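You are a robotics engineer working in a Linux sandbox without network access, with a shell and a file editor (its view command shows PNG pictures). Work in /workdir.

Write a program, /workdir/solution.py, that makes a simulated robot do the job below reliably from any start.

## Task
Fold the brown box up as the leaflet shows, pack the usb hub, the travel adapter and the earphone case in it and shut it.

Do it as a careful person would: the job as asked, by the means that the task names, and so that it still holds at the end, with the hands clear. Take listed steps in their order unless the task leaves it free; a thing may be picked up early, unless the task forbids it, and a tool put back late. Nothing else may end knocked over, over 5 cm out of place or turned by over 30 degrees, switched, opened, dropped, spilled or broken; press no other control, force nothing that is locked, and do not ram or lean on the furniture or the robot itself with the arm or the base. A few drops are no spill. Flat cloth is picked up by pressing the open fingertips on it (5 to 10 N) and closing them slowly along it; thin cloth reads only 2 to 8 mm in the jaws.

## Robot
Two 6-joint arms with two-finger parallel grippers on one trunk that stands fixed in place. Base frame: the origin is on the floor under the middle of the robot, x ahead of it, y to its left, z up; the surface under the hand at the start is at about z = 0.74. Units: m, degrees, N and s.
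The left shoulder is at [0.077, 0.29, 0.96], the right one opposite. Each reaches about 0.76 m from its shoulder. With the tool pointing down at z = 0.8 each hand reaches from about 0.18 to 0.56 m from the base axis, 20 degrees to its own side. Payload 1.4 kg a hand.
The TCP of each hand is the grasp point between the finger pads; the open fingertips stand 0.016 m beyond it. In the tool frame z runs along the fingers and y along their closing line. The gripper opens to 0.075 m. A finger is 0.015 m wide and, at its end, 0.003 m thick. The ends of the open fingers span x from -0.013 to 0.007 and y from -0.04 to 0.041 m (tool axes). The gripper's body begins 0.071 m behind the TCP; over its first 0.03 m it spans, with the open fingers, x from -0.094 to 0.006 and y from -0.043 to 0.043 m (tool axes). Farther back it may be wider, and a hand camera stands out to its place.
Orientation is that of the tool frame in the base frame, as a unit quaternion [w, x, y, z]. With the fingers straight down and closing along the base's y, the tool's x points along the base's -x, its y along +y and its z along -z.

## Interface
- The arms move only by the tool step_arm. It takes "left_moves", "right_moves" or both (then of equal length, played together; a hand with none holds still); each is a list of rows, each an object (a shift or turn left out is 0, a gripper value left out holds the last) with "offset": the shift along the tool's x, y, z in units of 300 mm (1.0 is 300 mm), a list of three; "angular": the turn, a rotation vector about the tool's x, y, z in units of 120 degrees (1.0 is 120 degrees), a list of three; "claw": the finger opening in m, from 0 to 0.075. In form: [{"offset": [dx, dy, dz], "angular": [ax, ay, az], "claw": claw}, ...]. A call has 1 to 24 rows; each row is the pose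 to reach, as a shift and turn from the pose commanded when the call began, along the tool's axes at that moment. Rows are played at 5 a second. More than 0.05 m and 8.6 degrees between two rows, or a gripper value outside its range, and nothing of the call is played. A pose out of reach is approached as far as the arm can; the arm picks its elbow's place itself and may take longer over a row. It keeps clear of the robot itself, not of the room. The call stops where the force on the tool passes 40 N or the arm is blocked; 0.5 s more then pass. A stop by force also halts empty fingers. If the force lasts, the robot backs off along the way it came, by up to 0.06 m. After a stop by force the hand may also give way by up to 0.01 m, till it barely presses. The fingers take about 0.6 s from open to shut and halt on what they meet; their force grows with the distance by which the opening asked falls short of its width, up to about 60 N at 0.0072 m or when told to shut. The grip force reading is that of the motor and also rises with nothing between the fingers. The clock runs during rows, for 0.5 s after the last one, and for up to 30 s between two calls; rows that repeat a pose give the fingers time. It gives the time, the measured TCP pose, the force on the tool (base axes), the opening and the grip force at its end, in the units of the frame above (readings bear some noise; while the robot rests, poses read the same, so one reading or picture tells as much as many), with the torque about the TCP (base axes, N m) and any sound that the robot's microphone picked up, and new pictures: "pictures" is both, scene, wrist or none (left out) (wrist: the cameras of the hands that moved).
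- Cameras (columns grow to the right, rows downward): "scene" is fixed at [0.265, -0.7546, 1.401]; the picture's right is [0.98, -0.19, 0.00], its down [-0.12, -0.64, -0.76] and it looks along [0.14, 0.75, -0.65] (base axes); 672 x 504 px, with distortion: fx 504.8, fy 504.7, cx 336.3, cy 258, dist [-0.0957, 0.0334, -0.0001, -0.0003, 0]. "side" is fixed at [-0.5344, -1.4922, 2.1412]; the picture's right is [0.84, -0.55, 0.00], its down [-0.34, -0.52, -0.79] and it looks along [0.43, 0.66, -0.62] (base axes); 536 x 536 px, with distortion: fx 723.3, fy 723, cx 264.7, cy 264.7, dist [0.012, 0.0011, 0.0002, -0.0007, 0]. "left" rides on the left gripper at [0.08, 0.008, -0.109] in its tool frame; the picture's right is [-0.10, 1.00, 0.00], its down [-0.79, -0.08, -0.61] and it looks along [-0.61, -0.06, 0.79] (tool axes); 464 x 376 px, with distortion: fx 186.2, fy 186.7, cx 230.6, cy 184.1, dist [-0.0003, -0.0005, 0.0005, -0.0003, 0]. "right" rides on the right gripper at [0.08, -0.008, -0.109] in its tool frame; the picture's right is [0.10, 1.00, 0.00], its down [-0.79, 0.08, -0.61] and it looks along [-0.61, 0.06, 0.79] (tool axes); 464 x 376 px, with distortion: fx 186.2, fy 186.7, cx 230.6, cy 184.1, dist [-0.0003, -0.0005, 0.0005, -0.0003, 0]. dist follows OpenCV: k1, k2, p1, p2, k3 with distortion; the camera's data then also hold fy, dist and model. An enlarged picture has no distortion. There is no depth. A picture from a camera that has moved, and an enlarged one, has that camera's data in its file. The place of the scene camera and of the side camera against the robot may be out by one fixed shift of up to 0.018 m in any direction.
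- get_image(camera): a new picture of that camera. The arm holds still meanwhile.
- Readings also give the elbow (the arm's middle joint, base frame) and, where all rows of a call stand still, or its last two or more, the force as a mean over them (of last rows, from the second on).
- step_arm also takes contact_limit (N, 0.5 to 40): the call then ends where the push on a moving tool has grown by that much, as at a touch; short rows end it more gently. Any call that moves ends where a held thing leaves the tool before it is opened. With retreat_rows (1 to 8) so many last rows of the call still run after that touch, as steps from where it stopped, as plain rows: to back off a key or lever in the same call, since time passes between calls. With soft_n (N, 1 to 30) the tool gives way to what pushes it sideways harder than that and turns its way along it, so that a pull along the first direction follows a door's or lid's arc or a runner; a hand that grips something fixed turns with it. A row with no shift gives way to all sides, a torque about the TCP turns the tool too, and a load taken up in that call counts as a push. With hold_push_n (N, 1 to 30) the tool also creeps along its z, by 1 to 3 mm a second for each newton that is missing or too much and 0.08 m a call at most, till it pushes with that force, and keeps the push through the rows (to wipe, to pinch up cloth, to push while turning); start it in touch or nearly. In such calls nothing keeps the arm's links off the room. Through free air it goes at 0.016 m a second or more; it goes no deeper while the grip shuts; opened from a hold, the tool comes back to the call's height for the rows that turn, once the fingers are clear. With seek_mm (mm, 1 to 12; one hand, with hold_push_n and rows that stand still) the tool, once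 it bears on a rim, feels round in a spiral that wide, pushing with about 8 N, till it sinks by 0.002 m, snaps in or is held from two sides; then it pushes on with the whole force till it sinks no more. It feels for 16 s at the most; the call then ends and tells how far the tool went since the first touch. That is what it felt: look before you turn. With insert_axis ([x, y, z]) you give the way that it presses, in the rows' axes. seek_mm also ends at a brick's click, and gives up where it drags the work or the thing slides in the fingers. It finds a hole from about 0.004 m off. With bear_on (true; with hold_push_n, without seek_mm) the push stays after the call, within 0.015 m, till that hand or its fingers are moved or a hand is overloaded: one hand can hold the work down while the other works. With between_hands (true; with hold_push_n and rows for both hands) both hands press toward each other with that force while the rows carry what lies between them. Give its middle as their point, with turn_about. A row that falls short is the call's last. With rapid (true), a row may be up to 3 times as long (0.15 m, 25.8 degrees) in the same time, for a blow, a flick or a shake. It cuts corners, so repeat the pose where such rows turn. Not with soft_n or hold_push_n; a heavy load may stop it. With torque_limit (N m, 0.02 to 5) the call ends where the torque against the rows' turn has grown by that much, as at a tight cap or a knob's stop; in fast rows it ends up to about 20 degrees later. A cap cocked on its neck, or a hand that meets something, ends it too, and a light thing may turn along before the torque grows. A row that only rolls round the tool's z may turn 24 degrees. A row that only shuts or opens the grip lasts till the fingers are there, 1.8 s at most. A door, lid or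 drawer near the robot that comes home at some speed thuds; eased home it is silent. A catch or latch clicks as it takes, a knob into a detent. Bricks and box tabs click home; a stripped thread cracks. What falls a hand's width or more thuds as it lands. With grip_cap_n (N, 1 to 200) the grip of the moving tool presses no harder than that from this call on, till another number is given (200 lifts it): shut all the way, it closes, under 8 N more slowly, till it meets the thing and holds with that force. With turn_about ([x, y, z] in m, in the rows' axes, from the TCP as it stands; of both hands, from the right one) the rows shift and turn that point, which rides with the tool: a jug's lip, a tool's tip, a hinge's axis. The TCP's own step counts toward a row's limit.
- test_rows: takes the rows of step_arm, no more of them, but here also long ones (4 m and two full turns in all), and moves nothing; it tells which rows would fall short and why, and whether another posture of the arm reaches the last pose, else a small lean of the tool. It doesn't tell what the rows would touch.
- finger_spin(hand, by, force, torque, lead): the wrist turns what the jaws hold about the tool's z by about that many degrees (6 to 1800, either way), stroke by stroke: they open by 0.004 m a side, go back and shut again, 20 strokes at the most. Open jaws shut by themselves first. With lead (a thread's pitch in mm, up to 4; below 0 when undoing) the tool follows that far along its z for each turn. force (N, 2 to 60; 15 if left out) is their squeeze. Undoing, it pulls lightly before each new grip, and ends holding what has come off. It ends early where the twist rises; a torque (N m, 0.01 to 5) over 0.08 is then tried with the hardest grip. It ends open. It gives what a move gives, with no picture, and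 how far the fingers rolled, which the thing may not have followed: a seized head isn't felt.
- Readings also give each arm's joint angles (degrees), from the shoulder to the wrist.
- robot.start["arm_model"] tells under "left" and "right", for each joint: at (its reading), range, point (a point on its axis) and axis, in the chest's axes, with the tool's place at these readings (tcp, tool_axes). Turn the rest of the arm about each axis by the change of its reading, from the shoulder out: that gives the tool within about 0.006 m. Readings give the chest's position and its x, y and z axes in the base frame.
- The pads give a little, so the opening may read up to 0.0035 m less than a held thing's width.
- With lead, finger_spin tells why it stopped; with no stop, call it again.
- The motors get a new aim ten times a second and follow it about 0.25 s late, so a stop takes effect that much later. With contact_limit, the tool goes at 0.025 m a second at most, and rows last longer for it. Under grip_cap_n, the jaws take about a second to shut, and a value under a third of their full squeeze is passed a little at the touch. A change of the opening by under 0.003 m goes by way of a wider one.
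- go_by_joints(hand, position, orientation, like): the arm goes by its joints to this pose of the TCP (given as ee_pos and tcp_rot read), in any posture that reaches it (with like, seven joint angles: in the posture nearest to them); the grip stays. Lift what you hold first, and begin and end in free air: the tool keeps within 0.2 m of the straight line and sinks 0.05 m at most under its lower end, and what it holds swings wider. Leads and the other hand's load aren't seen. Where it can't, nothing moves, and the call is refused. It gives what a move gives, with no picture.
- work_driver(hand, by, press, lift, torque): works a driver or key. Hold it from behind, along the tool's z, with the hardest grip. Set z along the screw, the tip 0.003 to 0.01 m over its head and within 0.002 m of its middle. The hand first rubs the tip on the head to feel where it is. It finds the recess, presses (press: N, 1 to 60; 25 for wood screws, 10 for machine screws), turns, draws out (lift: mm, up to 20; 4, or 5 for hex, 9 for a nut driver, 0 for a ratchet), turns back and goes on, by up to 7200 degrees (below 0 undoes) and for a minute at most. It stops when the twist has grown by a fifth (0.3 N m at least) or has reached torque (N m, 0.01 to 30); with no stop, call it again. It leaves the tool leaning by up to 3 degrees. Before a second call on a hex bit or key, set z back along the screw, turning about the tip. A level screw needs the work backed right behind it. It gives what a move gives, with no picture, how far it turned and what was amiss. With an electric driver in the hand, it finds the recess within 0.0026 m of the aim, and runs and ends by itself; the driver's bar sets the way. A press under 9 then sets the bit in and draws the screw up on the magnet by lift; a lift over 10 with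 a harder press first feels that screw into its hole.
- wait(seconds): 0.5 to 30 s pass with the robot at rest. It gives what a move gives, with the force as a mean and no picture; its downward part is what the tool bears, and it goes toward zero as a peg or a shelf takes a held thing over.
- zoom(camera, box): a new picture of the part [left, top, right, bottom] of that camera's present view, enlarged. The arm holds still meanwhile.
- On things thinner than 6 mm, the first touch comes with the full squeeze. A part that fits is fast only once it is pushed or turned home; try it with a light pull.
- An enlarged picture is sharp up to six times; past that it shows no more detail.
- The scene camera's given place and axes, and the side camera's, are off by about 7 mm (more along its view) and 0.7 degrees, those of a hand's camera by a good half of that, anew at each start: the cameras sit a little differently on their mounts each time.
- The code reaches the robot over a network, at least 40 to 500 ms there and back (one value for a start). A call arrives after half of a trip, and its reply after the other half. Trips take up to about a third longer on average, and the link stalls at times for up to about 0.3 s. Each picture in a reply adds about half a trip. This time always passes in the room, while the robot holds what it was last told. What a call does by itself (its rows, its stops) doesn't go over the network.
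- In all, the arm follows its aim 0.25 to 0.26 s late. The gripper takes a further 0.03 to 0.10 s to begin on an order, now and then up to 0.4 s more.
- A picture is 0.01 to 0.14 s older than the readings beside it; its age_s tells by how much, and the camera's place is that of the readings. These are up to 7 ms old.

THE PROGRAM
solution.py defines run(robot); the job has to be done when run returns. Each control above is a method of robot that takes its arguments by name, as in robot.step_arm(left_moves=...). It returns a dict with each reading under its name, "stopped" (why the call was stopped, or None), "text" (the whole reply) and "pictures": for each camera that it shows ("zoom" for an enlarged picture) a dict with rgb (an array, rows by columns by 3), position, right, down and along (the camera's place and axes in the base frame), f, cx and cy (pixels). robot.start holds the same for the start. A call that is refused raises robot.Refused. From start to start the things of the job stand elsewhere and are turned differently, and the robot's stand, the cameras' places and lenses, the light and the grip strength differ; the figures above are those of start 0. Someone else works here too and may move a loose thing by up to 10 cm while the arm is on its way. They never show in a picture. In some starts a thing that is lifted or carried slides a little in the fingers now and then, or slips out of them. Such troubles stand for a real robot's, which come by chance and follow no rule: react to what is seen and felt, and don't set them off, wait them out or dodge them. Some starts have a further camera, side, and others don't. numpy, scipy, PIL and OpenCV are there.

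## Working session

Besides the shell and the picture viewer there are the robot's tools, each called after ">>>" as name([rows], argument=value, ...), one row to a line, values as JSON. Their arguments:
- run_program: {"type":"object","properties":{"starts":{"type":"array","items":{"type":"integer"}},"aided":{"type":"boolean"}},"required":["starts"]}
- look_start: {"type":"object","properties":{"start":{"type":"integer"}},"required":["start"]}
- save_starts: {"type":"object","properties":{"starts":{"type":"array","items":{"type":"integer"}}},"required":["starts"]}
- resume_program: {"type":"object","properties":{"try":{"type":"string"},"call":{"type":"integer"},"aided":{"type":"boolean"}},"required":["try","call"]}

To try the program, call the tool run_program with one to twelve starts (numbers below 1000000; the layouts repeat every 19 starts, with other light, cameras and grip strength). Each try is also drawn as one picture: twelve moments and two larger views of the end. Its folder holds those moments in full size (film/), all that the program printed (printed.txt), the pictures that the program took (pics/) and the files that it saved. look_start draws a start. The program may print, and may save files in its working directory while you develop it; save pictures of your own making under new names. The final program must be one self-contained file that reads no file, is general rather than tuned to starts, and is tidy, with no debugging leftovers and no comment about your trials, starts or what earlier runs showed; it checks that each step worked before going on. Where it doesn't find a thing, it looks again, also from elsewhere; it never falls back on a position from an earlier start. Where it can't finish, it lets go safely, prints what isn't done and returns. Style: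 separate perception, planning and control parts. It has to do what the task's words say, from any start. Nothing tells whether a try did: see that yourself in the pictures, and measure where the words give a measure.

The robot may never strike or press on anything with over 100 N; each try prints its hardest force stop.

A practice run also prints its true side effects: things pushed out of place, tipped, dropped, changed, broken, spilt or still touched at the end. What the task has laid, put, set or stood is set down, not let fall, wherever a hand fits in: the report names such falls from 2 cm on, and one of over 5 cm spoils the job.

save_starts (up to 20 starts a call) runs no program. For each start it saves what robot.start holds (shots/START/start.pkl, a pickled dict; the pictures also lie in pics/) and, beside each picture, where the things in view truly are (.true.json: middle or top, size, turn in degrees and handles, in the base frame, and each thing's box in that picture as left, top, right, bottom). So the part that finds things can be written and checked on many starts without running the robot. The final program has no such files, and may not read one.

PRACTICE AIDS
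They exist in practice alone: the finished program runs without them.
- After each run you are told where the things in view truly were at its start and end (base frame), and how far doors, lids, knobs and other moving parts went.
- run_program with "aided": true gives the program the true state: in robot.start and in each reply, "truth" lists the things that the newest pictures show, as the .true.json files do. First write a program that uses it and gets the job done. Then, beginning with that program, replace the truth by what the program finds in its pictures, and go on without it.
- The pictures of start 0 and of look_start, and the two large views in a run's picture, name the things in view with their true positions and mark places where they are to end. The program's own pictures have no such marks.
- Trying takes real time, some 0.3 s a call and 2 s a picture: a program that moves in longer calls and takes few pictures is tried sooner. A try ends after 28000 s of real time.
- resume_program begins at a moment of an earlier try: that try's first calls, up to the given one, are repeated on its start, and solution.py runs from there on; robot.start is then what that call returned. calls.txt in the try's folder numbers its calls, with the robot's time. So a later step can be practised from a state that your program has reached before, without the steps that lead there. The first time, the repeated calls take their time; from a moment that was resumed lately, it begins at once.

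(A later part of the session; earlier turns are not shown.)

```bash
cd /workdir; cat src/c_see.py
```

```text
# ---------------------------------------------------------------- perception

def finger_solids(opening):
    """The gripper's fingers and body as convex lumps in the tool frame."""
    finger = [(x, opening * 500 + y, z) for x, ys, z in [(8, (0, 3), 17), (-8, (0, 3), 17), (10, (0, 27), -39),
                                                         (-102, (0, 18), -39), (12, (0, 27), -62)] for y in ys]
    body = [(x, y, z) for x, wide, z in [(-5, 60, -50), (-102, 60, -50), (-5, 60, -90), (30, 25, -130)]
            for y in (-wide, wide)]
    return [np.array(finger) * MM, np.array(finger) * (1, -1, 1) * MM, np.array(body) * MM]


class Picture:
    """A picture of a hand camera, sorted by colour. The gripper's grey and the table's blue give the white."""

    def __init__(self, shot, hand, joints, opening, model):
        self.hand, self.joints, self.model, self.patches = hand, joints, model, {}
        self.focal, self.centre = vec(shot["f"], shot.get("fy", shot["f"])), vec(shot["cx"], shot["cy"])
        lens = np.array([[self.focal[0], 0, self.centre[0]], [0, self.focal[1], self.centre[1]], [0, 0, 1]])
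        self.rgb = cv2.undistort(shot["rgb"], lens, np.array(shot.get("dist", np.zeros(5)), float))
        self.shape = self.rgb.shape[:2]
        self.clear = cv2.erode(1 - self.draw(finger_solids(opening), model.mount), np.ones((9, 9)), borderValue=0) > 0
        soft = np.log(cv2.GaussianBlur(self.rgb.astype(np.float32), (0, 0), 1.0) + 2)
        warm, green = soft[..., 0] - soft[..., 2], soft[..., 1] - (soft[..., 0] + soft[..., 2]) / 2
        lit = self.clear & (soft.mean(-1) > np.log(15))
        u, v = self.centre.astype(int)
        grey = np.median(warm[v + 115:v + 180, u - 35:u + 35])
        blue = lit & (warm < grey - 0.2)
        if blue.sum() < 2000:
            warm, green = warm - grey + 0.35, green - 0.07
        else:
            warm, green = warm - np.median(warm[blue]), green - np.median(green[blue])
        plain = lit & (np.abs(green) < 0.16)
        self.light = cv2.GaussianBlur(self.rgb.mean(-1, dtype=np.float32), (0, 0), 0.7)
        self.lines = self.light < 0.72 * cv2.morphologyEx(self.light, cv2.MORPH_CLOSE, np.ones((9, 9)))
        self.masks = {"table": plain & (warm < 0.17), "grey": plain & (warm >= 0.17) & (warm < 0.53),
                      "card": plain & (warm >= 0.53) & (warm < 1.2), "orange": lit & (warm > 1.25),
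                      "green": lit & (green > 0.22) & (warm < 0.6)}

    @property
    def camera(self):
        return self.model.camera(self.joints)

    def pixels(self, points, camera):
        local = (points - camera.p) @ camera.R
        return local[..., :2] / np.maximum(local[..., 2:], 1e-3) * self.focal + self.centre

    def ground(self, pixels, height=0.0):
        """Where the rays through these pixels meet the level at that height over the table."""
        camera = self.camera
        rays = np.c_[(np.atleast_2d(pixels) - self.centre) / self.focal, np.ones(len(np.atleast_2d(pixels)))] @ camera.R.T
        return camera.p + rays * ((TABLE_Z + height - camera.p[2]) / np.minimum(rays[:, 2], -1e-3))[:, None]

    def draw(self, solids, camera, scale=1.0):
        """The silhouette of convex solids."""
        mask = np.zeros([int(n * scale) for n in self.shape], np.uint8)
        for solid in solids:
            depth = (solid - camera.p) @ camera.R[:, 2] - 0.02
            if depth.max() <= 0:
                continue
            if depth.min() <= 0:
                a, b, da, db = solid[depth > 0, None], solid[depth <= 0], depth[depth > 0, None], depth[depth <= 0]
                solid = np.vstack([a[:, 0], (a + (b - a) * (da / (da - db))[..., None]).reshape(-1, 3)])
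            corners = np.round(((self.pixels(solid, camera) + 0.5) * scale - 0.5) * 8).astype(np.int32)
            cv2.fillConvexPoly(mask, cv2.convexHull(corners), 1, shift=3)
        return mask

    def filled(self, colour):
        """The patches of a colour without thin fringes and without small holes."""
        if colour not in self.patches:
            mask = self.masks[colour].view(np.uint8)
            if colour == "grey":
                card = cv2.morphologyEx(self.masks["card"].view(np.uint8), cv2.MORPH_OPEN, np.ones((3, 3)))
                mask = mask & (1 - cv2.dilate(card, np.ones((3, 3))))
            rims, nesting = cv2.findContours(cv2.morphologyEx(mask, cv2.MORPH_OPEN, np.ones((3, 3))),
                                             cv2.RETR_CCOMP, cv2.CHAIN_APPROX_SIMPLE)
            holes = [r for i, r in enumerate(rims) if nesting[0, i, 3] >= 0 and cv2.contourArea(r) < 500]
            mask = cv2.drawContours(mask.copy(), holes, -1, 1, cv2.FILLED)
            self.patches[colour] = cv2.morphologyEx(mask, cv2.MORPH_CLOSE, np.ones((5, 5)))
        return self.patches[colour]

    def votes(self, colour, against, scale):
        """For each pixel, what speaks for and against its belonging to a thing of that colour."""
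        mine = self.masks[colour] if colour == "card" else self.filled(colour)
        votes = np.where(mine, 1, -sum(self.masks[c] for c in against).astype(np.float32))
        return cv2.resize(votes, [int(n * scale) for n in self.shape[::-1]], interpolation=cv2.INTER_AREA) / scale ** 2


def sample(image, pixels):
    pixels = np.clip(pixels, -1e4, 1e4).astype(np.float32)
    return cv2.remap(image, pixels[..., 0], pixels[..., 1], cv2.INTER_LINEAR)


def climb(score, start, steps, least):
    """Pattern search for the best score; each step is halved till it is below its least."""
    best, value, steps = np.array(start, float), score(start), np.array(steps, float)
    for _ in range(40):
        moving = np.flatnonzero(steps >= least)
        if not len(moving):
            break
        before = value
        for i in moving:
            for sign in (1, -1):
                trial = best.copy()
                trial[i] += sign * steps[i]
                got = score(trial)
                if got > value:
                    best, value = trial, got
                    break
        if value == before:
            steps /= 2
    return best, value


def overlap(thing, pictures, colour, against, scale):
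    """A function that tells how well the thing, in a given state, covers its colour in these pictures."""
    views = [(p, p.camera, p.votes(colour, against, scale)) for p in pictures]

    def score(state):
        solids = thing.solids(state)
        return sum(float(np.vdot(votes, p.draw(solids, camera, scale))) for p, camera, votes in views)
    return score


def search_box(box, pictures, reach, turn):
    """Put the box where its silhouette matches best, within that shift and turn of its present place."""
    score = overlap(box, pictures, "card", ["table", "grey"], 0.25)
    shifts, flat = np.arange(-reach, reach + 1e-6, 0.05), np.zeros(len(CREASES))
    seeds = [box.state + np.r_[x, y, yaw, flat] for x in shifts[np.abs(shifts) < 0.13] for y in shifts
             for yaw in np.arange(-turn, turn + 1, 20)]
    tops = sorted(seeds, key=score)[-3:]
    box.state = max((climb(score, s, np.r_[0.02, 0.02, 8, flat], np.r_[0.002, 0.002, 0.8, flat + 1]) for s in tops),
                    key=lambda found: found[1])[0]


def card_outline(picture, poses, camera):
    """Points of the panels' rims that lie on the silhouette: place, way out in the picture and panel."""
    rims = np.concatenate([poses[n](p.rim) for n, p in PANELS.items()], 1)
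    ways = np.concatenate([p.ways @ poses[n].R.T for n, p in PANELS.items()])
    owner = np.concatenate([np.full(len(p.ways), i) for i, p in enumerate(PANELS.values())])
    mask = picture.draw([poses[n](p.corners) for n, p in PANELS.items()], camera, 3)
    at = picture.pixels(rims, camera)
    along = picture.pixels(rims[0] + ways * MM, camera) - at[0]
    length = np.linalg.norm(along, axis=1)
    usable = (length > 0.2) & ((rims[0] - camera.p) @ camera.R[:, 2] > 0.04)
    found, rows = [], np.arange(len(ways))
    for sign in (1, -1):
        out = sign * along[:, ::-1] * (1, -1) / (length[:, None] + 1e-9)
        face = (((at[1] - at[0]) * out).sum(1) > 0).astype(int)
        beyond = at[face, rows][:, None] + out[:, None] * vec(0.9, 2.5, 4.5)[:, None]
        keep = usable & ~sample(mask, beyond * 3 + 1).any(1) & sample(picture.clear.view(np.uint8), beyond).all(1)
        found.append((rims[face, rows][keep], out[keep], owner[keep]))
    return [np.concatenate(part) for part in zip(*found)]


def card_edges(picture, at, out, radius):
    """How far along each way out the card gives way to the table (pixels), whether it does, and whether that is in view."""
    steps, side = np.arange(-radius - 4, radius + 4.1, 0.5), 8
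    line = at[:, None] + out[:, None] * steps[:, None]
    card, table = (sample(picture.masks[c].astype(np.float32), line) for c in ("card", "table"))
    colour = sample(cv2.GaussianBlur(picture.rgb.astype(np.float32), (0, 0), 0.6), line)
    warm = np.log((colour[..., 0] + 2) / (colour[..., 2] + 2))
    seen = (card + table > 0.5)[:, [len(steps) // 2 - side, len(steps) // 2 + side]].all(1)
    fits = (card[:, :-2 * side] > 0.5) & (table[:, 2 * side:] > 0.5)
    drop = (warm[:, side - 2:-side - 2] - warm[:, side + 2:2 - side]) * (1 - 0.4 * np.abs(steps[side:-side]) / radius)
    first = np.where(fits, drop, 0).argmax(1)
    rows = np.arange(len(at))
    run = colour[rows[:, None], first[:, None] + np.arange(2 * side + 1)]
    inner = run[:, :3].sum(1)
    blue = run[..., 2] - run[..., 0] * (inner[:, 2:] + 1) / (inner[:, :1] + 1)
    share = np.clip(blue / np.maximum(blue[:, -4:].mean(1, keepdims=True), 1), -0.2, 1.2)
    return steps[first + 2 * side] + 0.25 - 0.5 * share.sum(1), fits[rows, first] & (drop[rows, first] > 0.12), seen


def fit_box(box, picture, camera, camera_doubt, radii):
    """Fit the box's state and the camera to the card's edges.

    Gives the state, the camera, their joint covariance, the edges that agree and their share of those expected."""
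    state, n = box.state.copy(), len(box.state)
    prior = np.zeros((n + 6, n + 6))
    prior[:n, :n], prior[n:, n:] = np.linalg.inv(box.cov), np.diag(np.repeat(camera_doubt, 3) ** -2.0)
    moved, first, information, agree, share = np.zeros(n + 6), camera, prior, 0, 0.0
    for radius in radii:
        poses = box.poses(state)
        points, out, owner = card_outline(picture, poses, camera)
        if len(points) < 10:
            break
        at = picture.pixels(points, camera)
        miss, ok, seen = card_edges(picture, at, out, radius)
        pull = np.stack([((picture.pixels(points + 1e-5 * e, camera) - at) * out).sum(1) / 1e-5 for e in np.eye(3)], 1)
        J = np.zeros((len(points), n + 6))
        J[:, :2], J[:, 2] = pull[:, :2], np.radians(np.cross(points - poses[None].p, pull)[:, 2])
        for i, name in enumerate(PANELS):
            mine = owner == i
            while mine.any() and name:
                panel = PANELS[name]
                if name in CREASES:
                    torque = np.cross(points[mine] - poses[name](panel.hinge), pull[mine])
                    J[mine, 3 + CREASES.index(name)] = np.radians(torque @ (poses[name].R @ panel.axis))
                name = panel.parent
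        J[:, n:n + 3], J[:, n + 3:] = -pull, -np.cross(points - camera.p, pull)
        step = np.zeros(n + 6)
        for _ in range(4):
            weight = ok / (1 + ((miss - J @ step) / max(0.6, radius / 4)) ** 2) / max(1.0, radius / 3) ** 2
            information = prior + J.T @ (J * weight[:, None])
            step = np.linalg.solve(information, J.T @ (weight * miss) - prior @ moved)
        moved += step
        state, camera = box.state + moved[:n], Pose(first.p + moved[n:n + 3], rot(moved[n + 3:]) @ first.R)
        agree = int((ok & (np.abs(miss - J @ step) < 1.2)).sum())
        share = agree / max((ok | seen).sum(), len(points) / 2)
    return state, camera, np.linalg.inv(information), agree, share


def track_box(box, picture):
    """Bring what is known of the box up to date from a picture. False if the box isn't made out in it."""
    cover, cases, still = overlap(box, [picture], "card", ["table"], 0.5), box.cases, np.zeros(len(CREASES))
    kept = box.state.copy()

    def match(case):
        box.either(case)
        best = climb(cover, box.state, np.r_[0.006, 0.006, 2, still], np.r_[0.003, 0.003, 1, still + 1])[1]
        return best + 100 * (case is cases[0])

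    def score(state):
        return cover(state) - 25 * (((state - before) / spread) ** 2).sum()
    for lost in (False, True):
        if lost:
            search_box(box, [picture], 0.1, 20)
        if cases:
            box.either(max(cases, key=match))
        state, before, spread = box.state.copy(), box.state.copy(), np.sqrt(np.diag(box.cov))
        doubtful = spread > np.r_[0, 0, 0, still + 4]
        for _ in range(2):
            for i in np.flatnonzero(doubtful[3:]) + 3:
                trials, limits = np.tile(state, (25, 1)), RANGES.get(CREASES[i - 3].split()[-1], (-10, 130))
                trials[:, i] = np.clip(before[i] + np.linspace(-3, 3, 25) * spread[i], *limits)
                state = max(trials, key=score)
            state = climb(score, state, doubtful * np.r_[0.004, 0.004, 1.5, still + 3], np.r_[0.002, 0.002, 0.7, still + 1.5])[0]
        box.state = state
        state, _, cov, agree, share = fit_box(box, picture, picture.camera, (0.001, 0.005), (8, 5, 3, 2, 2))
        if agree >= 30 and share >= 0.5:
            box.state, box.cov = state, cov[:len(state), :len(state)]
            return True
        box.state = kept.copy()
        if cases:
            box.either(*cases)
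    return False


def sight_blank(picture, guess, lost):
    """Where the camera is against the flat blank, with the weights of that; None if the blank isn't made out."""
    box = Box(*guess)
    search_box(box, [picture], 0.3 if lost else 0, 40 if lost else 0)
    _, camera, cov, agree, share = fit_box(box, picture, picture.camera, (0.02, 0.1), (16, 12, 8, 5, 3, 2, 2))
    if agree < 40 or share < 0.5:
        return None
    turn = np.kron(np.eye(2), box.frame.R.T)
    cov = 0.16 * turn @ cov[-6:, -6:] @ turn.T + np.diag(np.repeat([0.0003, 0.001], 3) ** 2)
    return box.frame.inv() * camera, np.linalg.cholesky(np.linalg.inv(cov)).T, box.state[:3]


class Calibration:
    """Learns the errors of both arms from their cameras' sights of the flat blank."""

    def __init__(self, models):
        self.models, self.sights, self.places = models, [], []

    def misfit(self, sight, errors, place):
        hand, joints, seen, weights, _ = sight
        camera = on_table(*place).inv() * self.models[hand].camera(joints, errors)
        return weights @ np.r_[seen.p - camera.p, rotvec(seen.R @ camera.R.T)]

    def solve(self, rounds):
        n = len(ArmModel.PRIOR)
        scale = np.r_[ArmModel.PRIOR, ArmModel.PRIOR, np.tile([1, 1, 100], len(self.places))]
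        for _ in range(rounds):
            x = np.concatenate([self.models[h].errors for h in HANDS] + self.places)
            A = np.diag(1 / scale ** 2)
            b = -A @ np.where(np.arange(len(x)) < 2 * n, x, 0)
            misses = [self.misfit(s, self.models[s[0]].errors, self.places[s[4]]) for s in self.sights]
            usual = max(12.0, 2 * np.median([m @ m for m in misses]))
            for sight, miss in zip(self.sights, misses):
                mine = np.r_[HANDS.index(sight[0]) * n + np.arange(n), 2 * n + 3 * sight[4] + np.arange(3)]
                J = np.stack([(self.misfit(sight, *np.split(x[mine] + 1e-6 * e, [n])) - miss) / 1e-6
                              for e in np.eye(n + 3)], 1)
                trust = 1 / (1 + miss @ miss / usual) if len(self.sights) > 6 and rounds > 2 else 1
                A[np.ix_(mine, mine)] += trust * J.T @ J
                b[mine] -= trust * J.T @ miss
            x += np.linalg.solve(A, b)
            self.models["left"].errors, self.models["right"].errors = x[:n], x[n:2 * n]
            self.places = list(x[2 * n:].reshape(-1, 3))

    def learn(self, pictures, guess=None):
        """Add pictures of the blank lying at one place. Gives that place, if both hands have seen it."""
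        epoch, seen = len(self.places), {h: 0 for h in HANDS}
        for picture in sorted(pictures, key=lambda p: -p.masks["card"].sum()):
            hand, known = picture.hand, len(self.places) > epoch
            lost = guess is None and not seen[hand]
            found = sight_blank(picture, self.places[epoch] if known else (0.37, 0.05, 0) if lost else guess, lost)
            if found:
                self.places += [] if known else [found[2]]
                self.sights.append((hand, picture.joints, *found[:2], epoch))
                seen[hand] += 1
                if seen[hand] < 3 and not epoch:
                    self.solve(2)
        if not any(seen.values()):
            return None
        self.solve(4)
        return self.places[epoch] if all(seen.values()) else None


def find_item(item, pictures, floor, near=None):
    """Fit the item to the patches of its colour; floor(x, y) tells what it stands on. True if it is there."""
    against = [c for c in ("table", "card", "grey", "orange", "green") if c != item.colour]
    seeds = []
    for picture in pictures:
        patches = cv2.morphologyEx(picture.filled(item.colour), cv2.MORPH_OPEN, np.ones((5, 5)))
        _, _, stats, middles = cv2.connectedComponentsWithStats(patches)
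        for area, middle in zip(stats[1:, cv2.CC_STAT_AREA], middles[1:]):
            spot = picture.ground(middle, item.shape[:, 2].mean())[0]
            size = area * ((spot - picture.camera.p) @ picture.camera.R[:, 2] / picture.focal[0] / MM) ** 2
            if (0.2 < size / item.size[0] / item.size[1] < 4 and 0.15 < spot[0] < 0.72 and abs(spot[1]) < 0.58
                    and (near is None or np.linalg.norm(spot[:2] - near[:2]) < 0.16)
                    and all(np.linalg.norm(spot[:2] - s) > 0.025 for s in seeds)):
                seeds.append(spot[:2])
    score, found, foot = overlap(item, pictures, item.colour, against, 0.5), [], item.foot
    for seed in seeds:
        item.foot = floor(*seed)
        state = max((np.r_[seed, yaw] for yaw in range(0, 180, 30)), key=score)
        state = climb(score, state, (0.008, 0.008, 12), (0.003, 0.003, 4))[0]
        found.append((likeness(item, state, pictures), state))
    if not found or max(f[0] for f in found) < 0.5:
        item.foot = foot
        return False
    state = max(found, key=lambda f: f[0])[1]
    item.foot = floor(*state[:2])
    score = overlap(item, pictures, item.colour, against, 1)
    item.state = max((climb(score, state + (0, 0, turn), (0.002, 0.002, 10), (0.0004, 0.0004, 1))
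                      for turn in (0, 60, 120)), key=lambda fit: fit[1])[0]
    return True


def confirm_item(item, pictures):
    """Refit the item close to where it was. False if it isn't seen there."""
    against = [c for c in ("table", "card", "grey", "orange", "green") if c != item.colour]
    state = climb(overlap(item, pictures, item.colour, against, 1), item.state, (0.003, 0.003, 4), (0.0004, 0.0004, 1))[0]
    if likeness(item, state, pictures) < 0.55:
        return False
    item.state = state
    return True


def likeness(item, state, pictures):
    """The share of the item's colour within its silhouette, less that round about it.

    The hub has blue ports, and is darker than paper."""
    inside, around, ports = np.zeros((3, 2))
    for picture in pictures:
        body, mine = picture.draw(item.solids(state), picture.camera), picture.filled(item.colour) > 0
        width = 2 * int(np.sqrt(body.sum()) / 6) + 7
        ring = cv2.dilate(body, np.ones((width, width))) > cv2.dilate(body, np.ones((5, 5)))
        alike = mine & (picture.light < 1.25 * np.median(picture.light[body > 0])) if body.any() else mine
        for total, part, has in ((inside, body > 0, mine), (around, ring, alike),
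                                 (ports, body > 0, mine & picture.masks["table"])):
            total += (part & picture.clear & has).sum(), (part & picture.clear).sum()
    blank = max(0.0, 0.3 - 10 * ports[0] / (ports[1] + 1)) if item.colour == "grey" else 0
    return inside[0] / (inside[1] + 30) - around[0] / (around[1] + 1) - blank


class TableMap:
    """Where the table is bare, as a grid over x and y."""

    CELL, CORNER, SHAPE = 0.0025, vec(0.1, -0.7), (300, 560)

    def __init__(self):
        self.points = np.dstack([np.indices(self.SHAPE).transpose(1, 2, 0) * self.CELL + self.CORNER,
                                 np.full(self.SHAPE, TABLE_Z)])
        self.bare, self.other = np.zeros(self.SHAPE), np.zeros(self.SHAPE)

    def add(self, picture, things):
        """Count in a picture. What the known things cover in it tells nothing; the places under them are bare."""
        camera = picture.camera
        covered = cv2.dilate(picture.draw([s for t in things for s in t.solids()], camera), np.ones((9, 9))) > 0
        table = picture.masks["table"] & ~(cv2.dilate(picture.lines.view(np.uint8), np.ones((3, 3))) > 0)
        at, rays = picture.pixels(self.points, camera), self.points - camera.p
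        weight = (rays @ camera.R[:, 2] > 0.03) * np.abs(rays[..., 2]) / np.linalg.norm(rays, axis=-1) ** 3
        self.bare += weight * sample((table & ~covered).astype(np.float32), at)
        self.other += weight * sample((picture.clear & ~table & ~covered).astype(np.float32), at)

    def cells(self, points):
        index = np.round((np.asarray(points)[..., :2] - self.CORNER) / self.CELL).astype(int)
        return tuple(np.moveaxis(np.clip(index, 0, np.array(self.SHAPE) - 1), -1, 0))

    def cover(self, solids):
        mask = np.zeros(self.SHAPE, np.uint8)
        for solid in solids:
            corners = np.round((solid[:, 1::-1] - self.CORNER[::-1]) / self.CELL * 8).astype(np.int32)
            cv2.fillConvexPoly(mask, cv2.convexHull(corners), 1, shift=3)
        return mask

    def finish(self, things):
        under = cv2.dilate(self.cover([s for t in things for s in t.solids()]), np.ones((17, 17))) > 0
        taken = ~np.where(self.bare + self.other > 0.5, self.bare > 0.6 * self.other, under)
        _, labels, stats, _ = cv2.connectedComponentsWithStats(taken.view(np.uint8))
        self.free = ~taken | (stats[labels, cv2.CC_STAT_AREA] < 150)
        depth = cv2.distanceTransform((~self.free).view(np.uint8), cv2.DIST_L2, 3) * self.CELL
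        self.heights = np.where(self.free, 0, np.minimum(0.015 + 2 * depth, 0.3)).astype(np.float32)
        self.heights[self.points[..., 0] < 0.5] = np.minimum(self.heights, 0.03)[self.points[..., 0] < 0.5]
```

```bash
cd /workdir; ls runs/101_start21; sed -n '/STEP 10/,$p' runs/101_start21/log.txt | cut -c1-220 | head -70; echo; sed -n '/STEP 10/,/STEP 11/p' runs/101_start19/log.txt | cut -c1-220 | head -40
```

```text
at_116.pkl
at_151.pkl
at_219.pkl
at_25.pkl
at_349.pkl
at_378.pkl
at_399.pkl
at_422.pkl
at_443.pkl
at_90.pkl
calls.txt
end.pkl
film
film.png
log.txt
pics
printed.txt
solution.py
[443 1048] STEP 10 lock the front wall real 1141 cpu 18
[447 1058]  look l 391 23 -1.4 (396 27 -1) Ffe=85(85) a191/0.99
[450 1063]  look l 389 24 -1.6 (396 27 -1) Nbe=89 a258/0.99
[457 1079]   T  l [-58.6 191.4  11.8] e[-2.6 -0.7 -2.2] F[0 0 0] w0 r [ -3.8 -59.2   0.6] e[-3.8 -3.2 -1.4] F[  0   0 -18] w0 box 396 27 -1 z0 fw=0 top=0 in=28
[460 1086]   T  l [-57.4 149.9  64. ] e[-1.4  3.9 -4. ] F[ 0 -1  0] w0 r [ -3.8 -59.2   0.6] e[-3.8 -3.2 -1.4] F[  0   0 -18] w0 box 396 27 -1 z0 fw=22 top=8 in=47
[462 1088]   T  l [-57.  143.7  68. ] e[-1.   4.4 -4.1] F[ 0 -1  0] w12 r [ -3.7 -59.3   0.6] e[-3.7 -3.3 -1.4] F[  0   0 -18] w0 box 396 27 -1 z0 fw=29 top=10 in=52
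[464 1090]   T  l [-57.6 134.5  72.9] e[-1.6  2.  -0.3] F[ 0 -2  1] w24 r [ -3.7 -59.3   0.6] e[-3.7 -3.3 -1.4] F[  0   0 -18] w0 box 396 27 -1 z0 fw=39 top=10 in=53
[466 1092]   T  l [-56.5 126.6  74.4] e[-0.5  0.8  2.2] F[ 0 -2  1] w36 r [ -3.7 -59.3   0.6] e[-3.7 -3.3 -1.4] F[  0   0 -18] w0 box 396 27 -1 z0 fw=46 top=11 in=56
[468 1094]   T  l [-54.9 116.9  71. ] e[ 1.1 -1.1  2.7] F[ 0 -2  0] w48 r [ -3.7 -59.4   0.7] e[-3.7 -3.4 -1.3] F[  0   0 -18] w0 box 396 27 -1 z0 fw=52 top=12 in=63
[470 1096]   T  l [-56.7  99.1  66.2] e[-0.7 -1.9  1.9] F[ 0 -2  0] w48 r [ -3.7 -59.3   0.7] e[-3.7 -3.3 -1.3] F[  0   0 -18] w0 box 396 27 -1 z0 fw=62 top=12 in=70
[472 1099]   T  l [-57.   83.8  59.7] e[-1.  -3.2  3.4] F[ 0 -2 -1] w48 r [ -3.7 -59.3   0.7] e[-3.7 -3.3 -1.3] F[  0   0 -18] w0 box 396 27 -1 z0 fw=72 top=12 in=76
[474 1101]   T  l [-55.9  73.9  49.3] e[ 0.1 -6.4  1.3] F[ 0 -2 -3] w48 r [ -3.6 -59.4   0.7] e[-3.6 -3.4 -1.3] F[  0   0 -18] w0 box 396 27 -1 z0 fw=81 top=12 in=88
[476 1104]   T  l [-57.   76.1  42.6] e[-0.4 -2.3 -1.2] F[ 0  0 -4] w48 r [ -3.8 -59.2   0.7] e[-3.8 -3.2 -1.3] F[  0   0 -18] w0 box 396 27 -1 z0 fw=80 top=12 in=101
[478 1106]   T  l [-58.3  75.4  38. ] e[-1.3 -2.5 -1.6] F[ 0  0 -4] w45 r [ -3.8 -59.2   0.7] e[-3.8 -3.2 -1.3] F[  0   0 -18] w0 box 396 27 -1 z0 fw=83 top=11 in=109
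[480 1108]   T  l [-52.1  72.2  29.7] e[ 4.9 -7.6 -3.3] F[ 0  0 -4] w40 r [ -3.7 -59.2   0.7] e[-3.7 -3.2 -1.3] F[  0   0 -18] w0 box 396 27 -1 z0 fw=86 top=10 in=121
[481 1110]   MSG stopped in row 5 (left hand): the held thing left the tool; the commanded pose is now the measured one
[485 1114]   T  l [-52.2  77.5  23.7] e[ 4.1 -4.5 -3.6] F[ 0  2 -3] w30 r [ -4.5 -57.4   1.2] e[-4.5 -1.4 -0.8] F[  0   0 -18] w0 box 396 28 -1 z0 fw=90 top=8 in=139
[487 1116]   T  l [-52.5  78.2  23. ] e[ 3.5 -4.8 -2. ] F[ 0  0 -3] w21 r [ -4.2 -57.1   1.1] e[-4.2 -1.1 -0.9] F[  0   0 -18] w0 box 397 28 -2 z0 fw=90 top=21 in=135
[489 1119]   T  l [-51.8  83.8  22. ] e[ 4.2  0.8 -2. ] F[ 0  0 -4] w8 r [ -4.3 -57.    1.1] e[-4.3 -1.  -0.9] F[  0   0 -18] w0 box 397 28 -2 z0 fw=91 top=56 in=123
[492 1124]   T  l [-49.8  84.7  20. ] e[2.  0.9 5. ] F[  0   0 -10] w10 r [ -4.  -56.9   1. ] e[-4.  -0.9 -1. ] F[  0   0 -18] w0 box 397 28 -2 z0 fw=90 top=59 in=119
[493 1126]   MSG stopped in row 5 (left hand): the held thing left the tool; the commanded pose is now the measured one
[497 1130]   T  l [-49.1  84.8  18.2] e[2.7 1.  3.2] F[  0   0 -18] w10 r [ -4.  -56.9   0.8] e[-4.  -0.9 -1.2] F[  0   0 -18] w0 box 397 28 -2 z0 fw=90 top=80 in=100
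[499 1132]   T  l [-51.   86.   14.2] e[ 0.8  2.2 -0.8] F[  0   0 -26] w10 r [ -3.9 -57.    0.8] e[-3.9 -1.  -1.2] F[  0   0 -18] w0 box 397 28 -2 z0 fw=90 top=81 in=100
[501 1135]   T  l [-48.6  84.9  19.3] e[3.2 1.1 4.3] F[ 0  0 -8] w10 r [ -3.9 -57.    0.8] e[-3.9 -1.  -1.2] F[  0   0 -18] w0 box 397 28 -2 z0 fw=90 top=82 in=99
[504 1140]   T  l [-48.6  84.8  19.6] e[3.1 1.  4.6] F[  0   0 -10] w11 r [ -3.8 -56.9   0.8] e[-3.8 -0.9 -1.2] F[  0   0 -18] w0 box 397 28 -2 z0 fw=90 top=82 in=98
[506 1142]   T  l [-49.   84.4  18.4] e[2.8 0.6 3.4] F[  0   0 -18] w11 r [ -3.8 -56.9   0.8] e[-3.8 -0.9 -1.2] F[  0   0 -18] w0 box 397 28 -2 z0 fw=90 top=82 in=98
[508 1145]   T  l [-51.8  85.3  15.1] e[-0.1  1.5  0.1] F[  0   0 -26] w11 r [ -3.7 -56.9   0.8] e[-3.7 -0.9 -1.2] F[  0   0 -18] w0 box 397 28 -2 z0 fw=90 top=88 in=92
[510 1148]   T  l [-49.1  84.4  19.6] e[2.7 0.6 4.6] F[ 0  0 -8] w11 r [ -3.7 -56.8   0.8] e[-3.7 -0.8 -1.2] F[  0   0 -18] w0 box 397 28 -2 z0 fw=90 top=88 in=92
[513 1152]   T  l [-48.7  84.8  19.6] e[3.1 1.  4.6] F[  0   0 -10] w10 r [ -3.8 -56.8   0.9] e[-3.8 -0.8 -1.1] F[  0   0 -18] w0 box 397 28 -2 z0 fw=90 top=88 in=93
[515 1155]   T  l [-49.2  84.6  18.6] e[2.6 0.8 3.6] F[  0   0 -18] w10 r [ -2.9 -56.8   1.5] e[-2.9 -0.8 -0.5] F[  0   0 -18] w0 box 397 28 -2 z0 fw=90 top=88 in=93
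[517 1157]   T  l [-51.7  86.   15.6] e[0.  2.2 0.6] F[  0   0 -26] w10 r [ -2.9 -56.8   1.5] e[-2.9 -0.8 -0.5] F[  0   0 -18] w0 box 398 28 -2 z0 fw=90 top=88 in=93
[519 1160]   T  l [-48.4  84.7  19.9] e[3.4 0.9 4.9] F[ 0  0 -8] w10 r [ -2.9 -56.8   1.5] e[-2.9 -0.8 -0.5] F[  0   0 -18] w0 box 398 28 -2 z0 fw=90 top=88 in=93
[521 1163]   T  l [-48.7  84.9  20.9] e[3.1 1.1 5.9] F[ 0  0 -2] w10 r [ -2.9 -56.8   1.5] e[-2.9 -0.8 -0.5] F[  0   0 -18] w0 box 398 28 -2 z0 fw=90 top=88 in=93
[524 1167]   T  l [-45.7  88.9  72.4] e[ 6.1  5.1 -2.6] F[0 0 0] w30 r [ -3.  -56.8   1.6] e[-3.  -0.8 -0.4] F[  0   0 -18] w0 box 398 28 -2 z0 fw=90 top=87 in=93
[529 1180]  look l 393 25 -2.8 (398 28 -2) Fs=87(89) Nfe=83(90) Ffe=85(90) Nbe=89(91) fw=90(89) top=78(87) in=101(93) a198/0.99
[529 1180]  LET GO  line 1881, in lock_front <-  line 1797, in attempt <- Traceback (most recent call last): sol.Trouble: the tabs haven't clicked
[536 1192]  look l 394 26 -2.7 (398 28 -2) a197/0.99
[539 1196]  look l 393 24 -2.6 (398 28 -2) Fs=90(89) Fbe=90 a271/1.00
[546 1213]   T  l [-53.4  85.2  19.1] e[ 2.6  2.2 -5.9] F[ 0  0 -3] w20 r [ -5.5 -59.6   0.3] e[-5.5 -3.6 -1.7] F[  0   0 -18] w0 box 398 29 -2 z0 fw=90 top=87 in=93
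[548 1216]   T  l [-52.5  83.9  18.9] e[ 3.5  0.9 -5.1] F[ 0  0 -4] w9 r [ -5.6 -59.5   0.3] e[-5.6 -3.5 -1.7] F[  0   0 -18] w0 box 398 29 -2 z0 fw=90 top=87 in=94
[551 1221]   T  l [-51.8  83.9  18.9] e[0.7 0.  3.9] F[  0   0 -10] w10 r [ -5.3 -59.2   0.3] e[-5.3 -3.2 -1.7] F[  0   0 -18] w0 box 398 29 -2 z0 fw=90 top=85 in=95
[553 1224]   T  l [-51.2  83.6  17.8] e[ 1.3 -0.3  2.8] F[  0   0 -18] w10 r [ -5.3 -59.    0.2] e[-5.3 -3.  -1.8] F[  0   0 -18] w0 box 398 29 -2 z0 fw=90 top=86 in=94
[555 1226]   T  l [-52.7  84.3  14.8] e[-0.2  0.4 -0.2] F[  0   0 -26] w10 r [ -5.2 -59.    0.3] e[-5.2 -3.  -1.7] F[  0   0 -18] w0 box 398 29 -2 z0 fw=90 top=89 in=92
[557 1229]   T  l [-50.6  84.   19.8] e[1.9 0.1 4.8] F[ 0  0 -8] w10 r [ -5.3 -58.8   0.3] e[-5.3 -2.8 -1.7] F[  0   0 -18] w0 box 399 29 -2 z0 fw=90 top=89 in=92
[560 1233]   T  l [-50.6  84.6  20.2] e[1.9 0.7 5.2] F[  0   0 -10] w11 r [ -5.3 -58.8   0.4] e[-5.3 -2.8 -1.6] F[  0   0 -18] w0 box 399 29 -2 z0 fw=90 top=89 in=92
[562 1236]   T  l [-51.   84.2  18.6] e[1.5 0.4 3.6] F[  0   0 -18] w11 r [ -5.3 -58.7   0.3] e[-5.3 -2.7 -1.7] F[  0   0 -18] w0 box 399 29 -2 z0 fw=90 top=89 in=92
[564 1238]   T  l [-53.1  85.1  17. ] e[-0.6  1.2  2. ] F[  0   0 -26] w11 r [ -5.1 -58.7   0.3] e[-5.1 -2.7 -1.7] F[  0   0 -18] w0 box 399 29 -2 z0 fw=90 top=89 in=92
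[566 1241]   T  l [-50.1  84.1  20.1] e[2.4 0.2 5.1] F[ 0  0 -8] w11 r [ -5.3 -58.7   0.3] e[-5.3 -2.7 -1.7] F[  0   0 -18] w0 box 399 29 -2 z0 fw=90 top=89 in=92
[569 1246]   T  l [-50.6  84.4  20.1] e[1.9 0.5 5.1] F[  0   0 -10] w9 r [ -5.3 -58.6   0.4] e[-5.3 -2.6 -1.6] F[  0   0 -18] w0 box 399 29 -2 z0 fw=90 top=89 in=91
[571 1249]   T  l [-50.6  84.4  19.1] e[1.9 0.5 4.1] F[  0   0 -18] w9 r [ -5.2 -58.5   0.4] e[-5.2 -2.5 -1.6] F[  0   0 -18] w0 box 399 29 -2 z0 fw=90 top=89 in=91
[573 1251]   T  l [-52.6  85.1  17.8] e[-0.1  1.2  2.8] F[  0   0 -26] w9 r [ -5.2 -58.4   0.4] e[-5.2 -2.4 -1.6] F[  0   0 -18] w0 box 399 29 -2 z0 fw=90 top=89 in=91
[575 1254]   T  l [-50.4  84.6  20.6] e[2.  0.7 5.6] F[ 0  0 -8] w9 r [ -5.2 -58.4   0.4] e[-5.2 -2.4 -1.6] F[  0   0 -18] w0 box 399 29 -2 z0 fw=90 top=89 in=91
[577 1256]   T  l [-50.4  84.5  21.2] e[2.1 0.6 6.2] F[ 0  0 -2] w9 r [ -5.2 -58.4   0.4] e[-5.2 -2.4 -1.6] F[  0   0 -18] w0 box 399 29 -2 z0 fw=90 top=89 in=91
[580 1261]   T  l [-48.3  89.3  72. ] e[ 4.2  5.4 -3. ] F[0 0 0] w30 r [ -5.3 -58.4   0.5] e[-5.3 -2.4 -1.5] F[  0   0 -18] w0 box 399 29 -2 z0 fw=89 top=88 in=91
[585 1273]  look l 394 26 -3.3 (399 30 -2) Fbe=90(90) top=78(88) a198/0.99
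[585 1273]  LET GO  line 1881, in lock_front <-  line 1797, in attempt <- Traceback (most recent call last): sol.Trouble: the tabs haven't clicked
[592 1285]  look l 395 26 -3.1 (399 30 -2) a194/0.98
[595 1290]  look l 395 25 -3.1 (399 30 -2) Nbe=89 a273/1.00
[602 1306]   T  l [-53.2  84.2  19.2] e[ 2.8  1.2 -5.8] F[ 0  0 -3] w20 r [ -3.4 -58.7   0.3] e[-3.4 -2.7 -1.7] F[  0   0 -18] w0 box 399 30 -2 z0 fw=90 top=88 in=91
[604 1310]   T  l [-53.4  82.3  18.6] e[ 2.6 -0.7 -5.4] F[ 0  0 -4] w9 r [ -3.6 -58.8   0.3] e[-3.6 -2.8 -1.7] F[  0   0 -18] w0 box 399 30 -2 z0 fw=90 top=88 in=93
[607 1316]   T  l [-51.7  84.1  18.8] e[1.7 1.8 3.8] F[  0   0 -10] w12 r [ -3.3 -58.8   0.2] e[-3.3 -2.8 -1.8] F[  0   0 -18] w0 box 399 30 -2 z0 fw=90 top=87 in=93
[609 1318]   T  l [-52.   82.8  17.6] e[1.3 0.5 2.6] F[  0   0 -18] w10 r [ -3.4 -58.7   0.2] e[-3.4 -2.7 -1.8] F[  0   0 -18] w0 box 399 30 -2 z0 fw=90 top=86 in=94
[611 1321]   T  l [-54.9  83.1  15.3] e[-1.6  0.8  0.3] F[  0   0 -26] w10 r [ -3.3 -58.7   0.2] e[-3.3 -2.7 -1.8] F[  0   0 -18] w0 box 399 30 -2 z0 fw=90 top=87 in=93
[613 1324]   T  l [-51.9  83.1  19.1] e[1.5 0.9 4.1] F[ 0  0 -8] w10 r [ -3.3 -58.7   0.2] e[-3.3 -2.7 -1.8] F[  0   0 -18] w0 box 399 30 -2 z0 fw=90 top=88 in=93
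[616 1328]   T  l [-52.   82.9  18.9] e[1.4 0.6 3.9] F[  0   0 -10] w11 r [ -3.3 -58.7   0.2] e[-3.3 -2.7 -1.8] F[  0   0 -18] w0 box 400 29 -2 z0 fw=90 top=88 in=93
[618 1330]   T  l [-52.   82.3  17.6] e[1.4 0.  2.6] F[  0   0 -18] w11 r [ -3.3 -58.7   0.2] e[-3.3 -2.7 -1.8] F[  0   0 -18] w0 box 400 29 -2 z0 fw=90 top=88 in=93
[620 1333]   T  l [-54.5  83.8  15.3] e[-1.1  1.5  0.3] F[  0   0 -26] w11 r [ -3.2 -58.7   0.2] e[-3.2 -2.7 -1.8] F[  0   0 -18] w0 box 400 29 -2 z0 fw=90 top=89 in=92
[622 1336]   T  l [-51.9  82.2  19. ] e[ 1.4 -0.   4. ] F[ 0  0 -8] w11 r [ -3.2 -58.7   0.2] e[-3.2 -2.7 -1.8] F[  0   0 -18] w0 box 400 29 -2 z0 fw=90 top=89 in=92
[625 1340]   T  l [-51.7  82.3  18.8] e[1.6 0.  3.8] F[  0   0 -10] w10 r [ -3.2 -58.7   0.2] e[-3.2 -2.7 -1.8] F[  0   0 -18] w0 box 400 29 -2 z0 fw=90 top=89 in=92
[627 1343]   T  l [-52.   82.9  17.5] e[1.4 0.6 2.5] F[  0   0 -18] w10 r [ -3.2 -58.7   0.3] e[-3.2 -2.7 -1.7] F[  0   0 -18] w0 box 400 29 -2 z0 fw=90 top=89 in=92

[386 858] STEP 10 lock the front wall real 978 cpu 16
[390 868]  look l 395 22 -1.4 (400 23 -1) Fbe=90(92) a156/0.99
[393 872]  look l 392 22 -1.2 (400 23 -1) Ns=85(84) Nbe=88 a206/0.95
[400 888]   T  l [-59.3 192.   11.9] e[-3.3  0.2 -2.8] F[0 0 0] w0 r [ -5.2 -59.2   0.7] e[-5.2 -3.2 -1.3] F[  0   0 -18] w0 box 400 23 -1 z0 fw=0 top=1 in=28
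[403 893]   T  l [-59.5 145.4  65.7] e[-3.5 -0.6 -2.3] F[ 0 -1  0] w0 r [ -5.1 -59.2   0.7] e[-5.1 -3.2 -1.3] F[  0   0 -18] w0 box 400 23 -1 z0 fw=26 top=9 in=47
[405 895]   T  l [-59.5 143.1  67.6] e[-3.5  3.9 -4.5] F[ 0 -1  0] w12 r [ -5.1 -59.2   0.7] e[-5.1 -3.2 -1.3] F[  0   0 -18] w0 box 400 23 -1 z0 fw=31 top=10 in=50
[407 897]   T  l [-59.3 135.3  71.2] e[-3.3  2.8 -2. ] F[ 0 -2  1] w24 r [ -5.1 -59.2   0.7] e[-5.1 -3.2 -1.3] F[  0   0 -18] w0 box 400 23 -1 z0 fw=39 top=10 in=52
[409 898]   T  l [-55.8 127.2  74.1] e[0.2 1.5 1.9] F[ 0 -2  2] w36 r [ -5.2 -59.1   0.8] e[-5.2 -3.1 -1.2] F[  0   0 -18] w0 box 400 23 -1 z0 fw=46 top=11 in=54
[411 900]   T  l [-54.2 116.2  72. ] e[ 1.8 -1.8  3.7] F[ 0 -3  1] w48 r [ -5.2 -59.1   0.8] e[-5.2 -3.1 -1.2] F[  0   0 -18] w0 box 400 23 -1 z0 fw=53 top=12 in=60
[413 903]   T  l [-55.8  96.8  66.3] e[ 0.2 -4.2  1.9] F[ 0 -2  0] w48 r [ -5.1 -59.1   0.8] e[-5.1 -3.1 -1.2] F[  0   0 -18] w0 box 400 23 -1 z0 fw=63 top=12 in=69
[415 905]   T  l [-55.7  83.   60.2] e[ 0.3 -3.9  3.8] F[ 0 -2 -1] w48 r [ -5.1 -59.1   0.8] e[-5.1 -3.1 -1.2] F[  0   0 -18] w0 box 400 23 -1 z0 fw=72 top=12 in=74
[417 907]   T  l [-54.9  75.8  48.3] e[ 1.1 -4.4  0.3] F[ 0 -1 -3] w48 r [ -5.1 -59.    0.8] e[-5.1 -3.  -1.2] F[  0   0 -18] w0 box 400 23 -1 z0 fw=78 top=12 in=89
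[419 909]   T  l [-56.2  76.   44.2] e[ 0.5 -2.3  0.4] F[ 0  0 -4] w48 r [ -5.1 -59.    0.8] e[-5.1 -3.  -1.2] F[  0   0 -18] w0 box 400 23 -1 z0 fw=79 top=12 in=96
[421 911]   T  l [-57.3  74.9  39. ] e[-0.3 -3.  -0.7] F[ 0  0 -4] w45 r [ -5.1 -59.    0.8] e[-5.1 -3.  -1.2] F[  0   0 -18] w0 box 400 23 -1 z0 fw=81 top=12 in=106
[423 913]   T  l [-51.   72.4  28.9] e[ 6.  -7.3 -4.1] F[ 0  1 -5] w40 r [ -5.1 -59.    0.8] e[-5.1 -3.  -1.2] F[  0   0 -18] w0 box 400 23 -1 z0 fw=86 top=11 in=120
[425 915]   T  l [-50.3  78.2  24.1] e[ 6.  -3.8 -3.2] F[ 0  2 -4] w30 r [ -5.1 -58.9   0.9] e[-5.1 -2.9 -1.1] F[  0   0 -18] w0 box 400 23 -1 z0 fw=90 top=10 in=137
[426 916]   MSG stopped in row 4 (left hand): the held thing left the tool; the commanded pose is now the measured one
[430 920]   T  l [-51.3  79.5  24.5] e[ 4.7 -3.5 -0.5] F[ 0  0 -3] w20 r [ -4.4 -57.7   1.4] e[-4.4 -1.7 -0.6] F[  0   0 -18] w0 box 400 24 -1 z0 fw=90 top=28 in=130
[432 923]   T  l [-51.3  84.4  22.6] e[ 4.7  1.4 -1.4] F[ 0  0 -4] w8 r [ -4.5 -57.8   1.2] e[-4.5 -1.8 -0.8] F[  0   0 -18] w0 box 400 24 -1 z0 fw=91 top=57 in=122
[435 928]   T  l [-50.2  84.2  22.1] e[ 1.2 -0.2  7.1] F[  0   0 -10] w10 r [ -4.4 -57.6   1.1] e[-4.4 -1.6 -0.9] F[  0   0 -18] w0 box 400 24 -1 z0 fw=90 top=59 in=118
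[437 931]   T  l [-50.2  84.3  20.8] e[ 1.2 -0.1  5.8] F[  0   0 -18] w10 r [ -4.3 -57.6   1.1] e[-4.3 -1.6 -0.9] F[  0   0 -18] w0 box 400 24 -1 z0 fw=90 top=60 in=118
[438 933]   MSG heard: click, click
[439 933]   T  l [-52.8  86.3  16.3] e[-1.5  1.9  1.3] F[  0   0 -26] w10 r [ -4.3 -57.5   1.1] e[-4.3 -1.5 -0.9] F[  0   0 -18] w0 box 400 24 -1 z0 fw=90 top=81 in=99
[441 936]   T  l [-50.6  85.2  21.6] e[0.7 0.8 6.6] F[ 0  0 -2] w10 r [ -4.3 -57.5   1. ] e[-4.3 -1.5 -1. ] F[  0   0 -18] w0 box 400 24 -1 z0 fw=90 top=81 in=99
[444 941]   T  l [-51.7  87.   73.1] e[-0.4  2.6 -1.9] F[0 0 0] w30 r [ -4.4 -57.5   1.2] e[-4.4 -1.5 -0.8] F[  0   0 -18] w0 box 400 24 -1 z0 fw=90 top=80 in=99
[448 952]  look l 395 24 -1.9 (400 25 -1) Ns=85(89) Fs=87(89) Nfe=88(90) Ffe=84(90) Nbe=88(93) fw=90(90) top=78(80) in=101(99) a185/0.99
[448 952] STEP 11 fold the flap real 1109 cpu 17
```

```bash
cd /workdir; grep -h "heard" runs/101_start*/log.txt | sed 's/\[[0-9 ]*\]//' | sort | uniq -c; for s in 19 20 21 25 26 27 30 33 34 35 36 37; do echo "== $s"; grep -n -B1 -A1 "heard" runs/101_start$s/log.txt | cut -c1-200; done | head -120
```

```text
     10    MSG heard: click, click
== 19
86-[437 931]   T  l [-50.2  84.3  20.8] e[ 1.2 -0.1  5.8] F[  0   0 -18] w10 r [ -4.3 -57.6   1.1] e[-4.3 -1.6 -0.9] F[  0   0 -18] w0 box 400 24 -1 z0 fw=90 top=60 in=118
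87:[438 933]   MSG heard: click, click
88-[439 933]   T  l [-52.8  86.3  16.3] e[-1.5  1.9  1.3] F[  0   0 -26] w10 r [ -4.3 -57.5   1.1] e[-4.3 -1.5 -0.9] F[  0   0 -18] w0 box 400 24 -1 z0 fw=90 top=81 in=99
== 20
89-[450 958]   T  l [-47.5  83.5  18.5] e[3.3 1.1 3.5] F[  0   0 -18] w10 r [ -4.8 -57.2   2.2] e[-4.8 -1.2  0.2] F[  0   0 -18] w0 box 403 26 -1 z0 fw=90 top=68 in=112
90:[451 960]   MSG heard: click, click
91-[452 960]   T  l [-50.2  85.   13.8] e[ 0.6  2.6 -1.2] F[  0   0 -26] w10 r [ -4.6 -57.3   2.1] e[-4.6 -1.3  0.1] F[  0   0 -18] w0 box 403 26 -1 z0 fw=90 top=81 in=100
== 21
== 25
108-[538 1113]   T  l [-48.   84.6  19.6] e[2.9 1.3 4.6] F[  0   0 -18] w9 r [ -1.6 -56.1   2.1] e[-1.6 -0.1  0.1] F[  0   0 -18] w0 box 401 54 -1 z0 fw=90 top=72 in=108
109:[539 1116]   MSG heard: click, click
110-[540 1116]   T  l [-51.6  85.8  14.3] e[-0.7  2.4 -0.7] F[  0   0 -27] w10 r [ -1.5 -56.    2.1] e[-1.5  0.   0.1] F[  0   0 -18] w0 box 401 55 -1 z0 fw=90 top=80 in=100
== 26
86-[433 1005]   T  l [-50.1  84.1  18.2] e[2.5 0.5 3.2] F[  0   0 -18] w10 r [ -3.1 -57.4   1.7] e[-3.1 -1.4 -0.3] F[  0   0 -18] w0 box 400 52 -2 z0 fw=90 top=73 in=107
87:[434 1008]   MSG heard: click, click
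88-[435 1008]   T  l [-53.7  85.2  13.4] e[-1.1  1.6 -1.6] F[  0   0 -27] w10 r [ -3.1 -57.3   1.7] e[-3.2 -1.3 -0.3] F[  0   0 -18] w0 box 400 52 -2 z0 fw=90 top=80 in=100
== 27
== 30
93-[472 965]   T  l [-48.8  85.2  16.4] e[4.4 1.  1.4] F[  0   0 -18] w10 r [ -3.7 -56.7   1.8] e[-3.7 -0.7 -0.2] F[  0   0 -18] w0 box 411 43 0 z0 fw=90 top=72 in=108
94:[473 968]   MSG heard: click, click
95-[474 968]   T  l [-50.6  85.5  12.5] e[ 2.7  1.3 -2.5] F[  0   0 -28] w10 r [ -3.7 -56.6   1.8] e[-3.7 -0.6 -0.2] F[  0   0 -18] w0 box 411 44 0 z0 fw=90 top=80 in=100
== 33
112-[580 1246]   T  l [-50.8  85.9  18.4] e[6.8 0.6 3.4] F[  0   0 -10] w10 r [ -2.7 -55.7   1.1] e[-2.7  0.3 -0.9] F[  0   0 -18] w0 box 391 25 -3 z0 fw=90 top=59 in=119
113:[581 1248]   MSG heard: click, click
114-[582 1248]   T  l [-52.4  87.2  14.1] e[ 5.2  1.8 -0.9] F[  0   0 -18] w10 r [ -2.7 -55.6   1.1] e[-2.7  0.4 -0.9] F[  0   0 -18] w0 box 391 25 -3 z0 fw=90 top=81 in=100
== 34
84-[477 1090]   T  l [-51.5  84.9  21.1] e[0.7 0.6 6.1] F[  0   0 -10] w10 r [ -4.9 -57.4   1.2] e[-4.9 -1.4 -0.8] F[  0   0 -18] w0 box 389 59 -2 z0 fw=90 top=62 in=117
85:[478 1092]   MSG heard: click, click
86-[479 1092]   T  l [-51.2  85.3  18.5] e[1.  0.9 3.5] F[  0   0 -18] w10 r [ -4.7 -57.1   1.2] e[-4.7 -1.1 -0.8] F[  0   0 -18] w0 box 389 59 -2 z0 fw=90 top=80 in=100
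== 35
94-[496 1108]   T  l [-47.2  82.7  16. ] e[6.6 0.7 1. ] F[  0   0 -18] w10 r [ -4.5 -58.8   1.1] e[-4.5 -2.8 -0.9] F[  0   0 -18] w0 box 387 24 0 z0 fw=90 top=70 in=110
95:[497 1111]   MSG heard: click, click
96-[498 1111]   T  l [-50.3  84.5  11. ] e[ 3.5  2.5 -4. ] F[  0   0 -27] w10 r [ -4.7 -59.2   0.8] e[-4.7 -3.2 -1.2] F[  0   0 -18] w0 box 387 24 0 z0 fw=90 top=81 in=100
== 36
91-[446 895]   T  l [-47.3  84.1  18.8] e[5.2 1.1 3.8] F[  0   0 -10] w10 r [ -2.4 -57.    1.7] e[-2.4 -1.  -0.3] F[  0   0 -18] w0 box 382 58 0 z0 fw=90 top=60 in=119
92:[447 897]   MSG heard: click, click
93-[448 897]   T  l [-46.8  83.9  17.2] e[5.7 1.  2.2] F[  0   0 -18] w10 r [ -2.3 -57.1   1.7] e[-2.3 -1.1 -0.3] F[  0   0 -18] w0 box 382 58 0 z0 fw=90 top=80 in=100
== 37
89-[460 1017]   T  l [-53.9  80.3  18.5] e[ 0.4 -2.9  3.5] F[  0   0 -18] w10 r [ -0.1 -59.7   1.9] e[-0.1 -3.7 -0.1] F[  0   0 -18] w0 box 396 53 -1 z0 fw=90 top=56 in=120
90:[461 1020]   MSG heard: click, click
91-[462 1020]   T  l [-57.6  82.8  11.2] e[-3.3 -0.5 -3.8] F[  0   0 -30] w10 r [  0.1 -59.6   1.9] e[ 0.1 -3.6 -0.1] F[  0   0 -18] w0 box 396 53 -1 z0 fw=90 top=83 in=98
```

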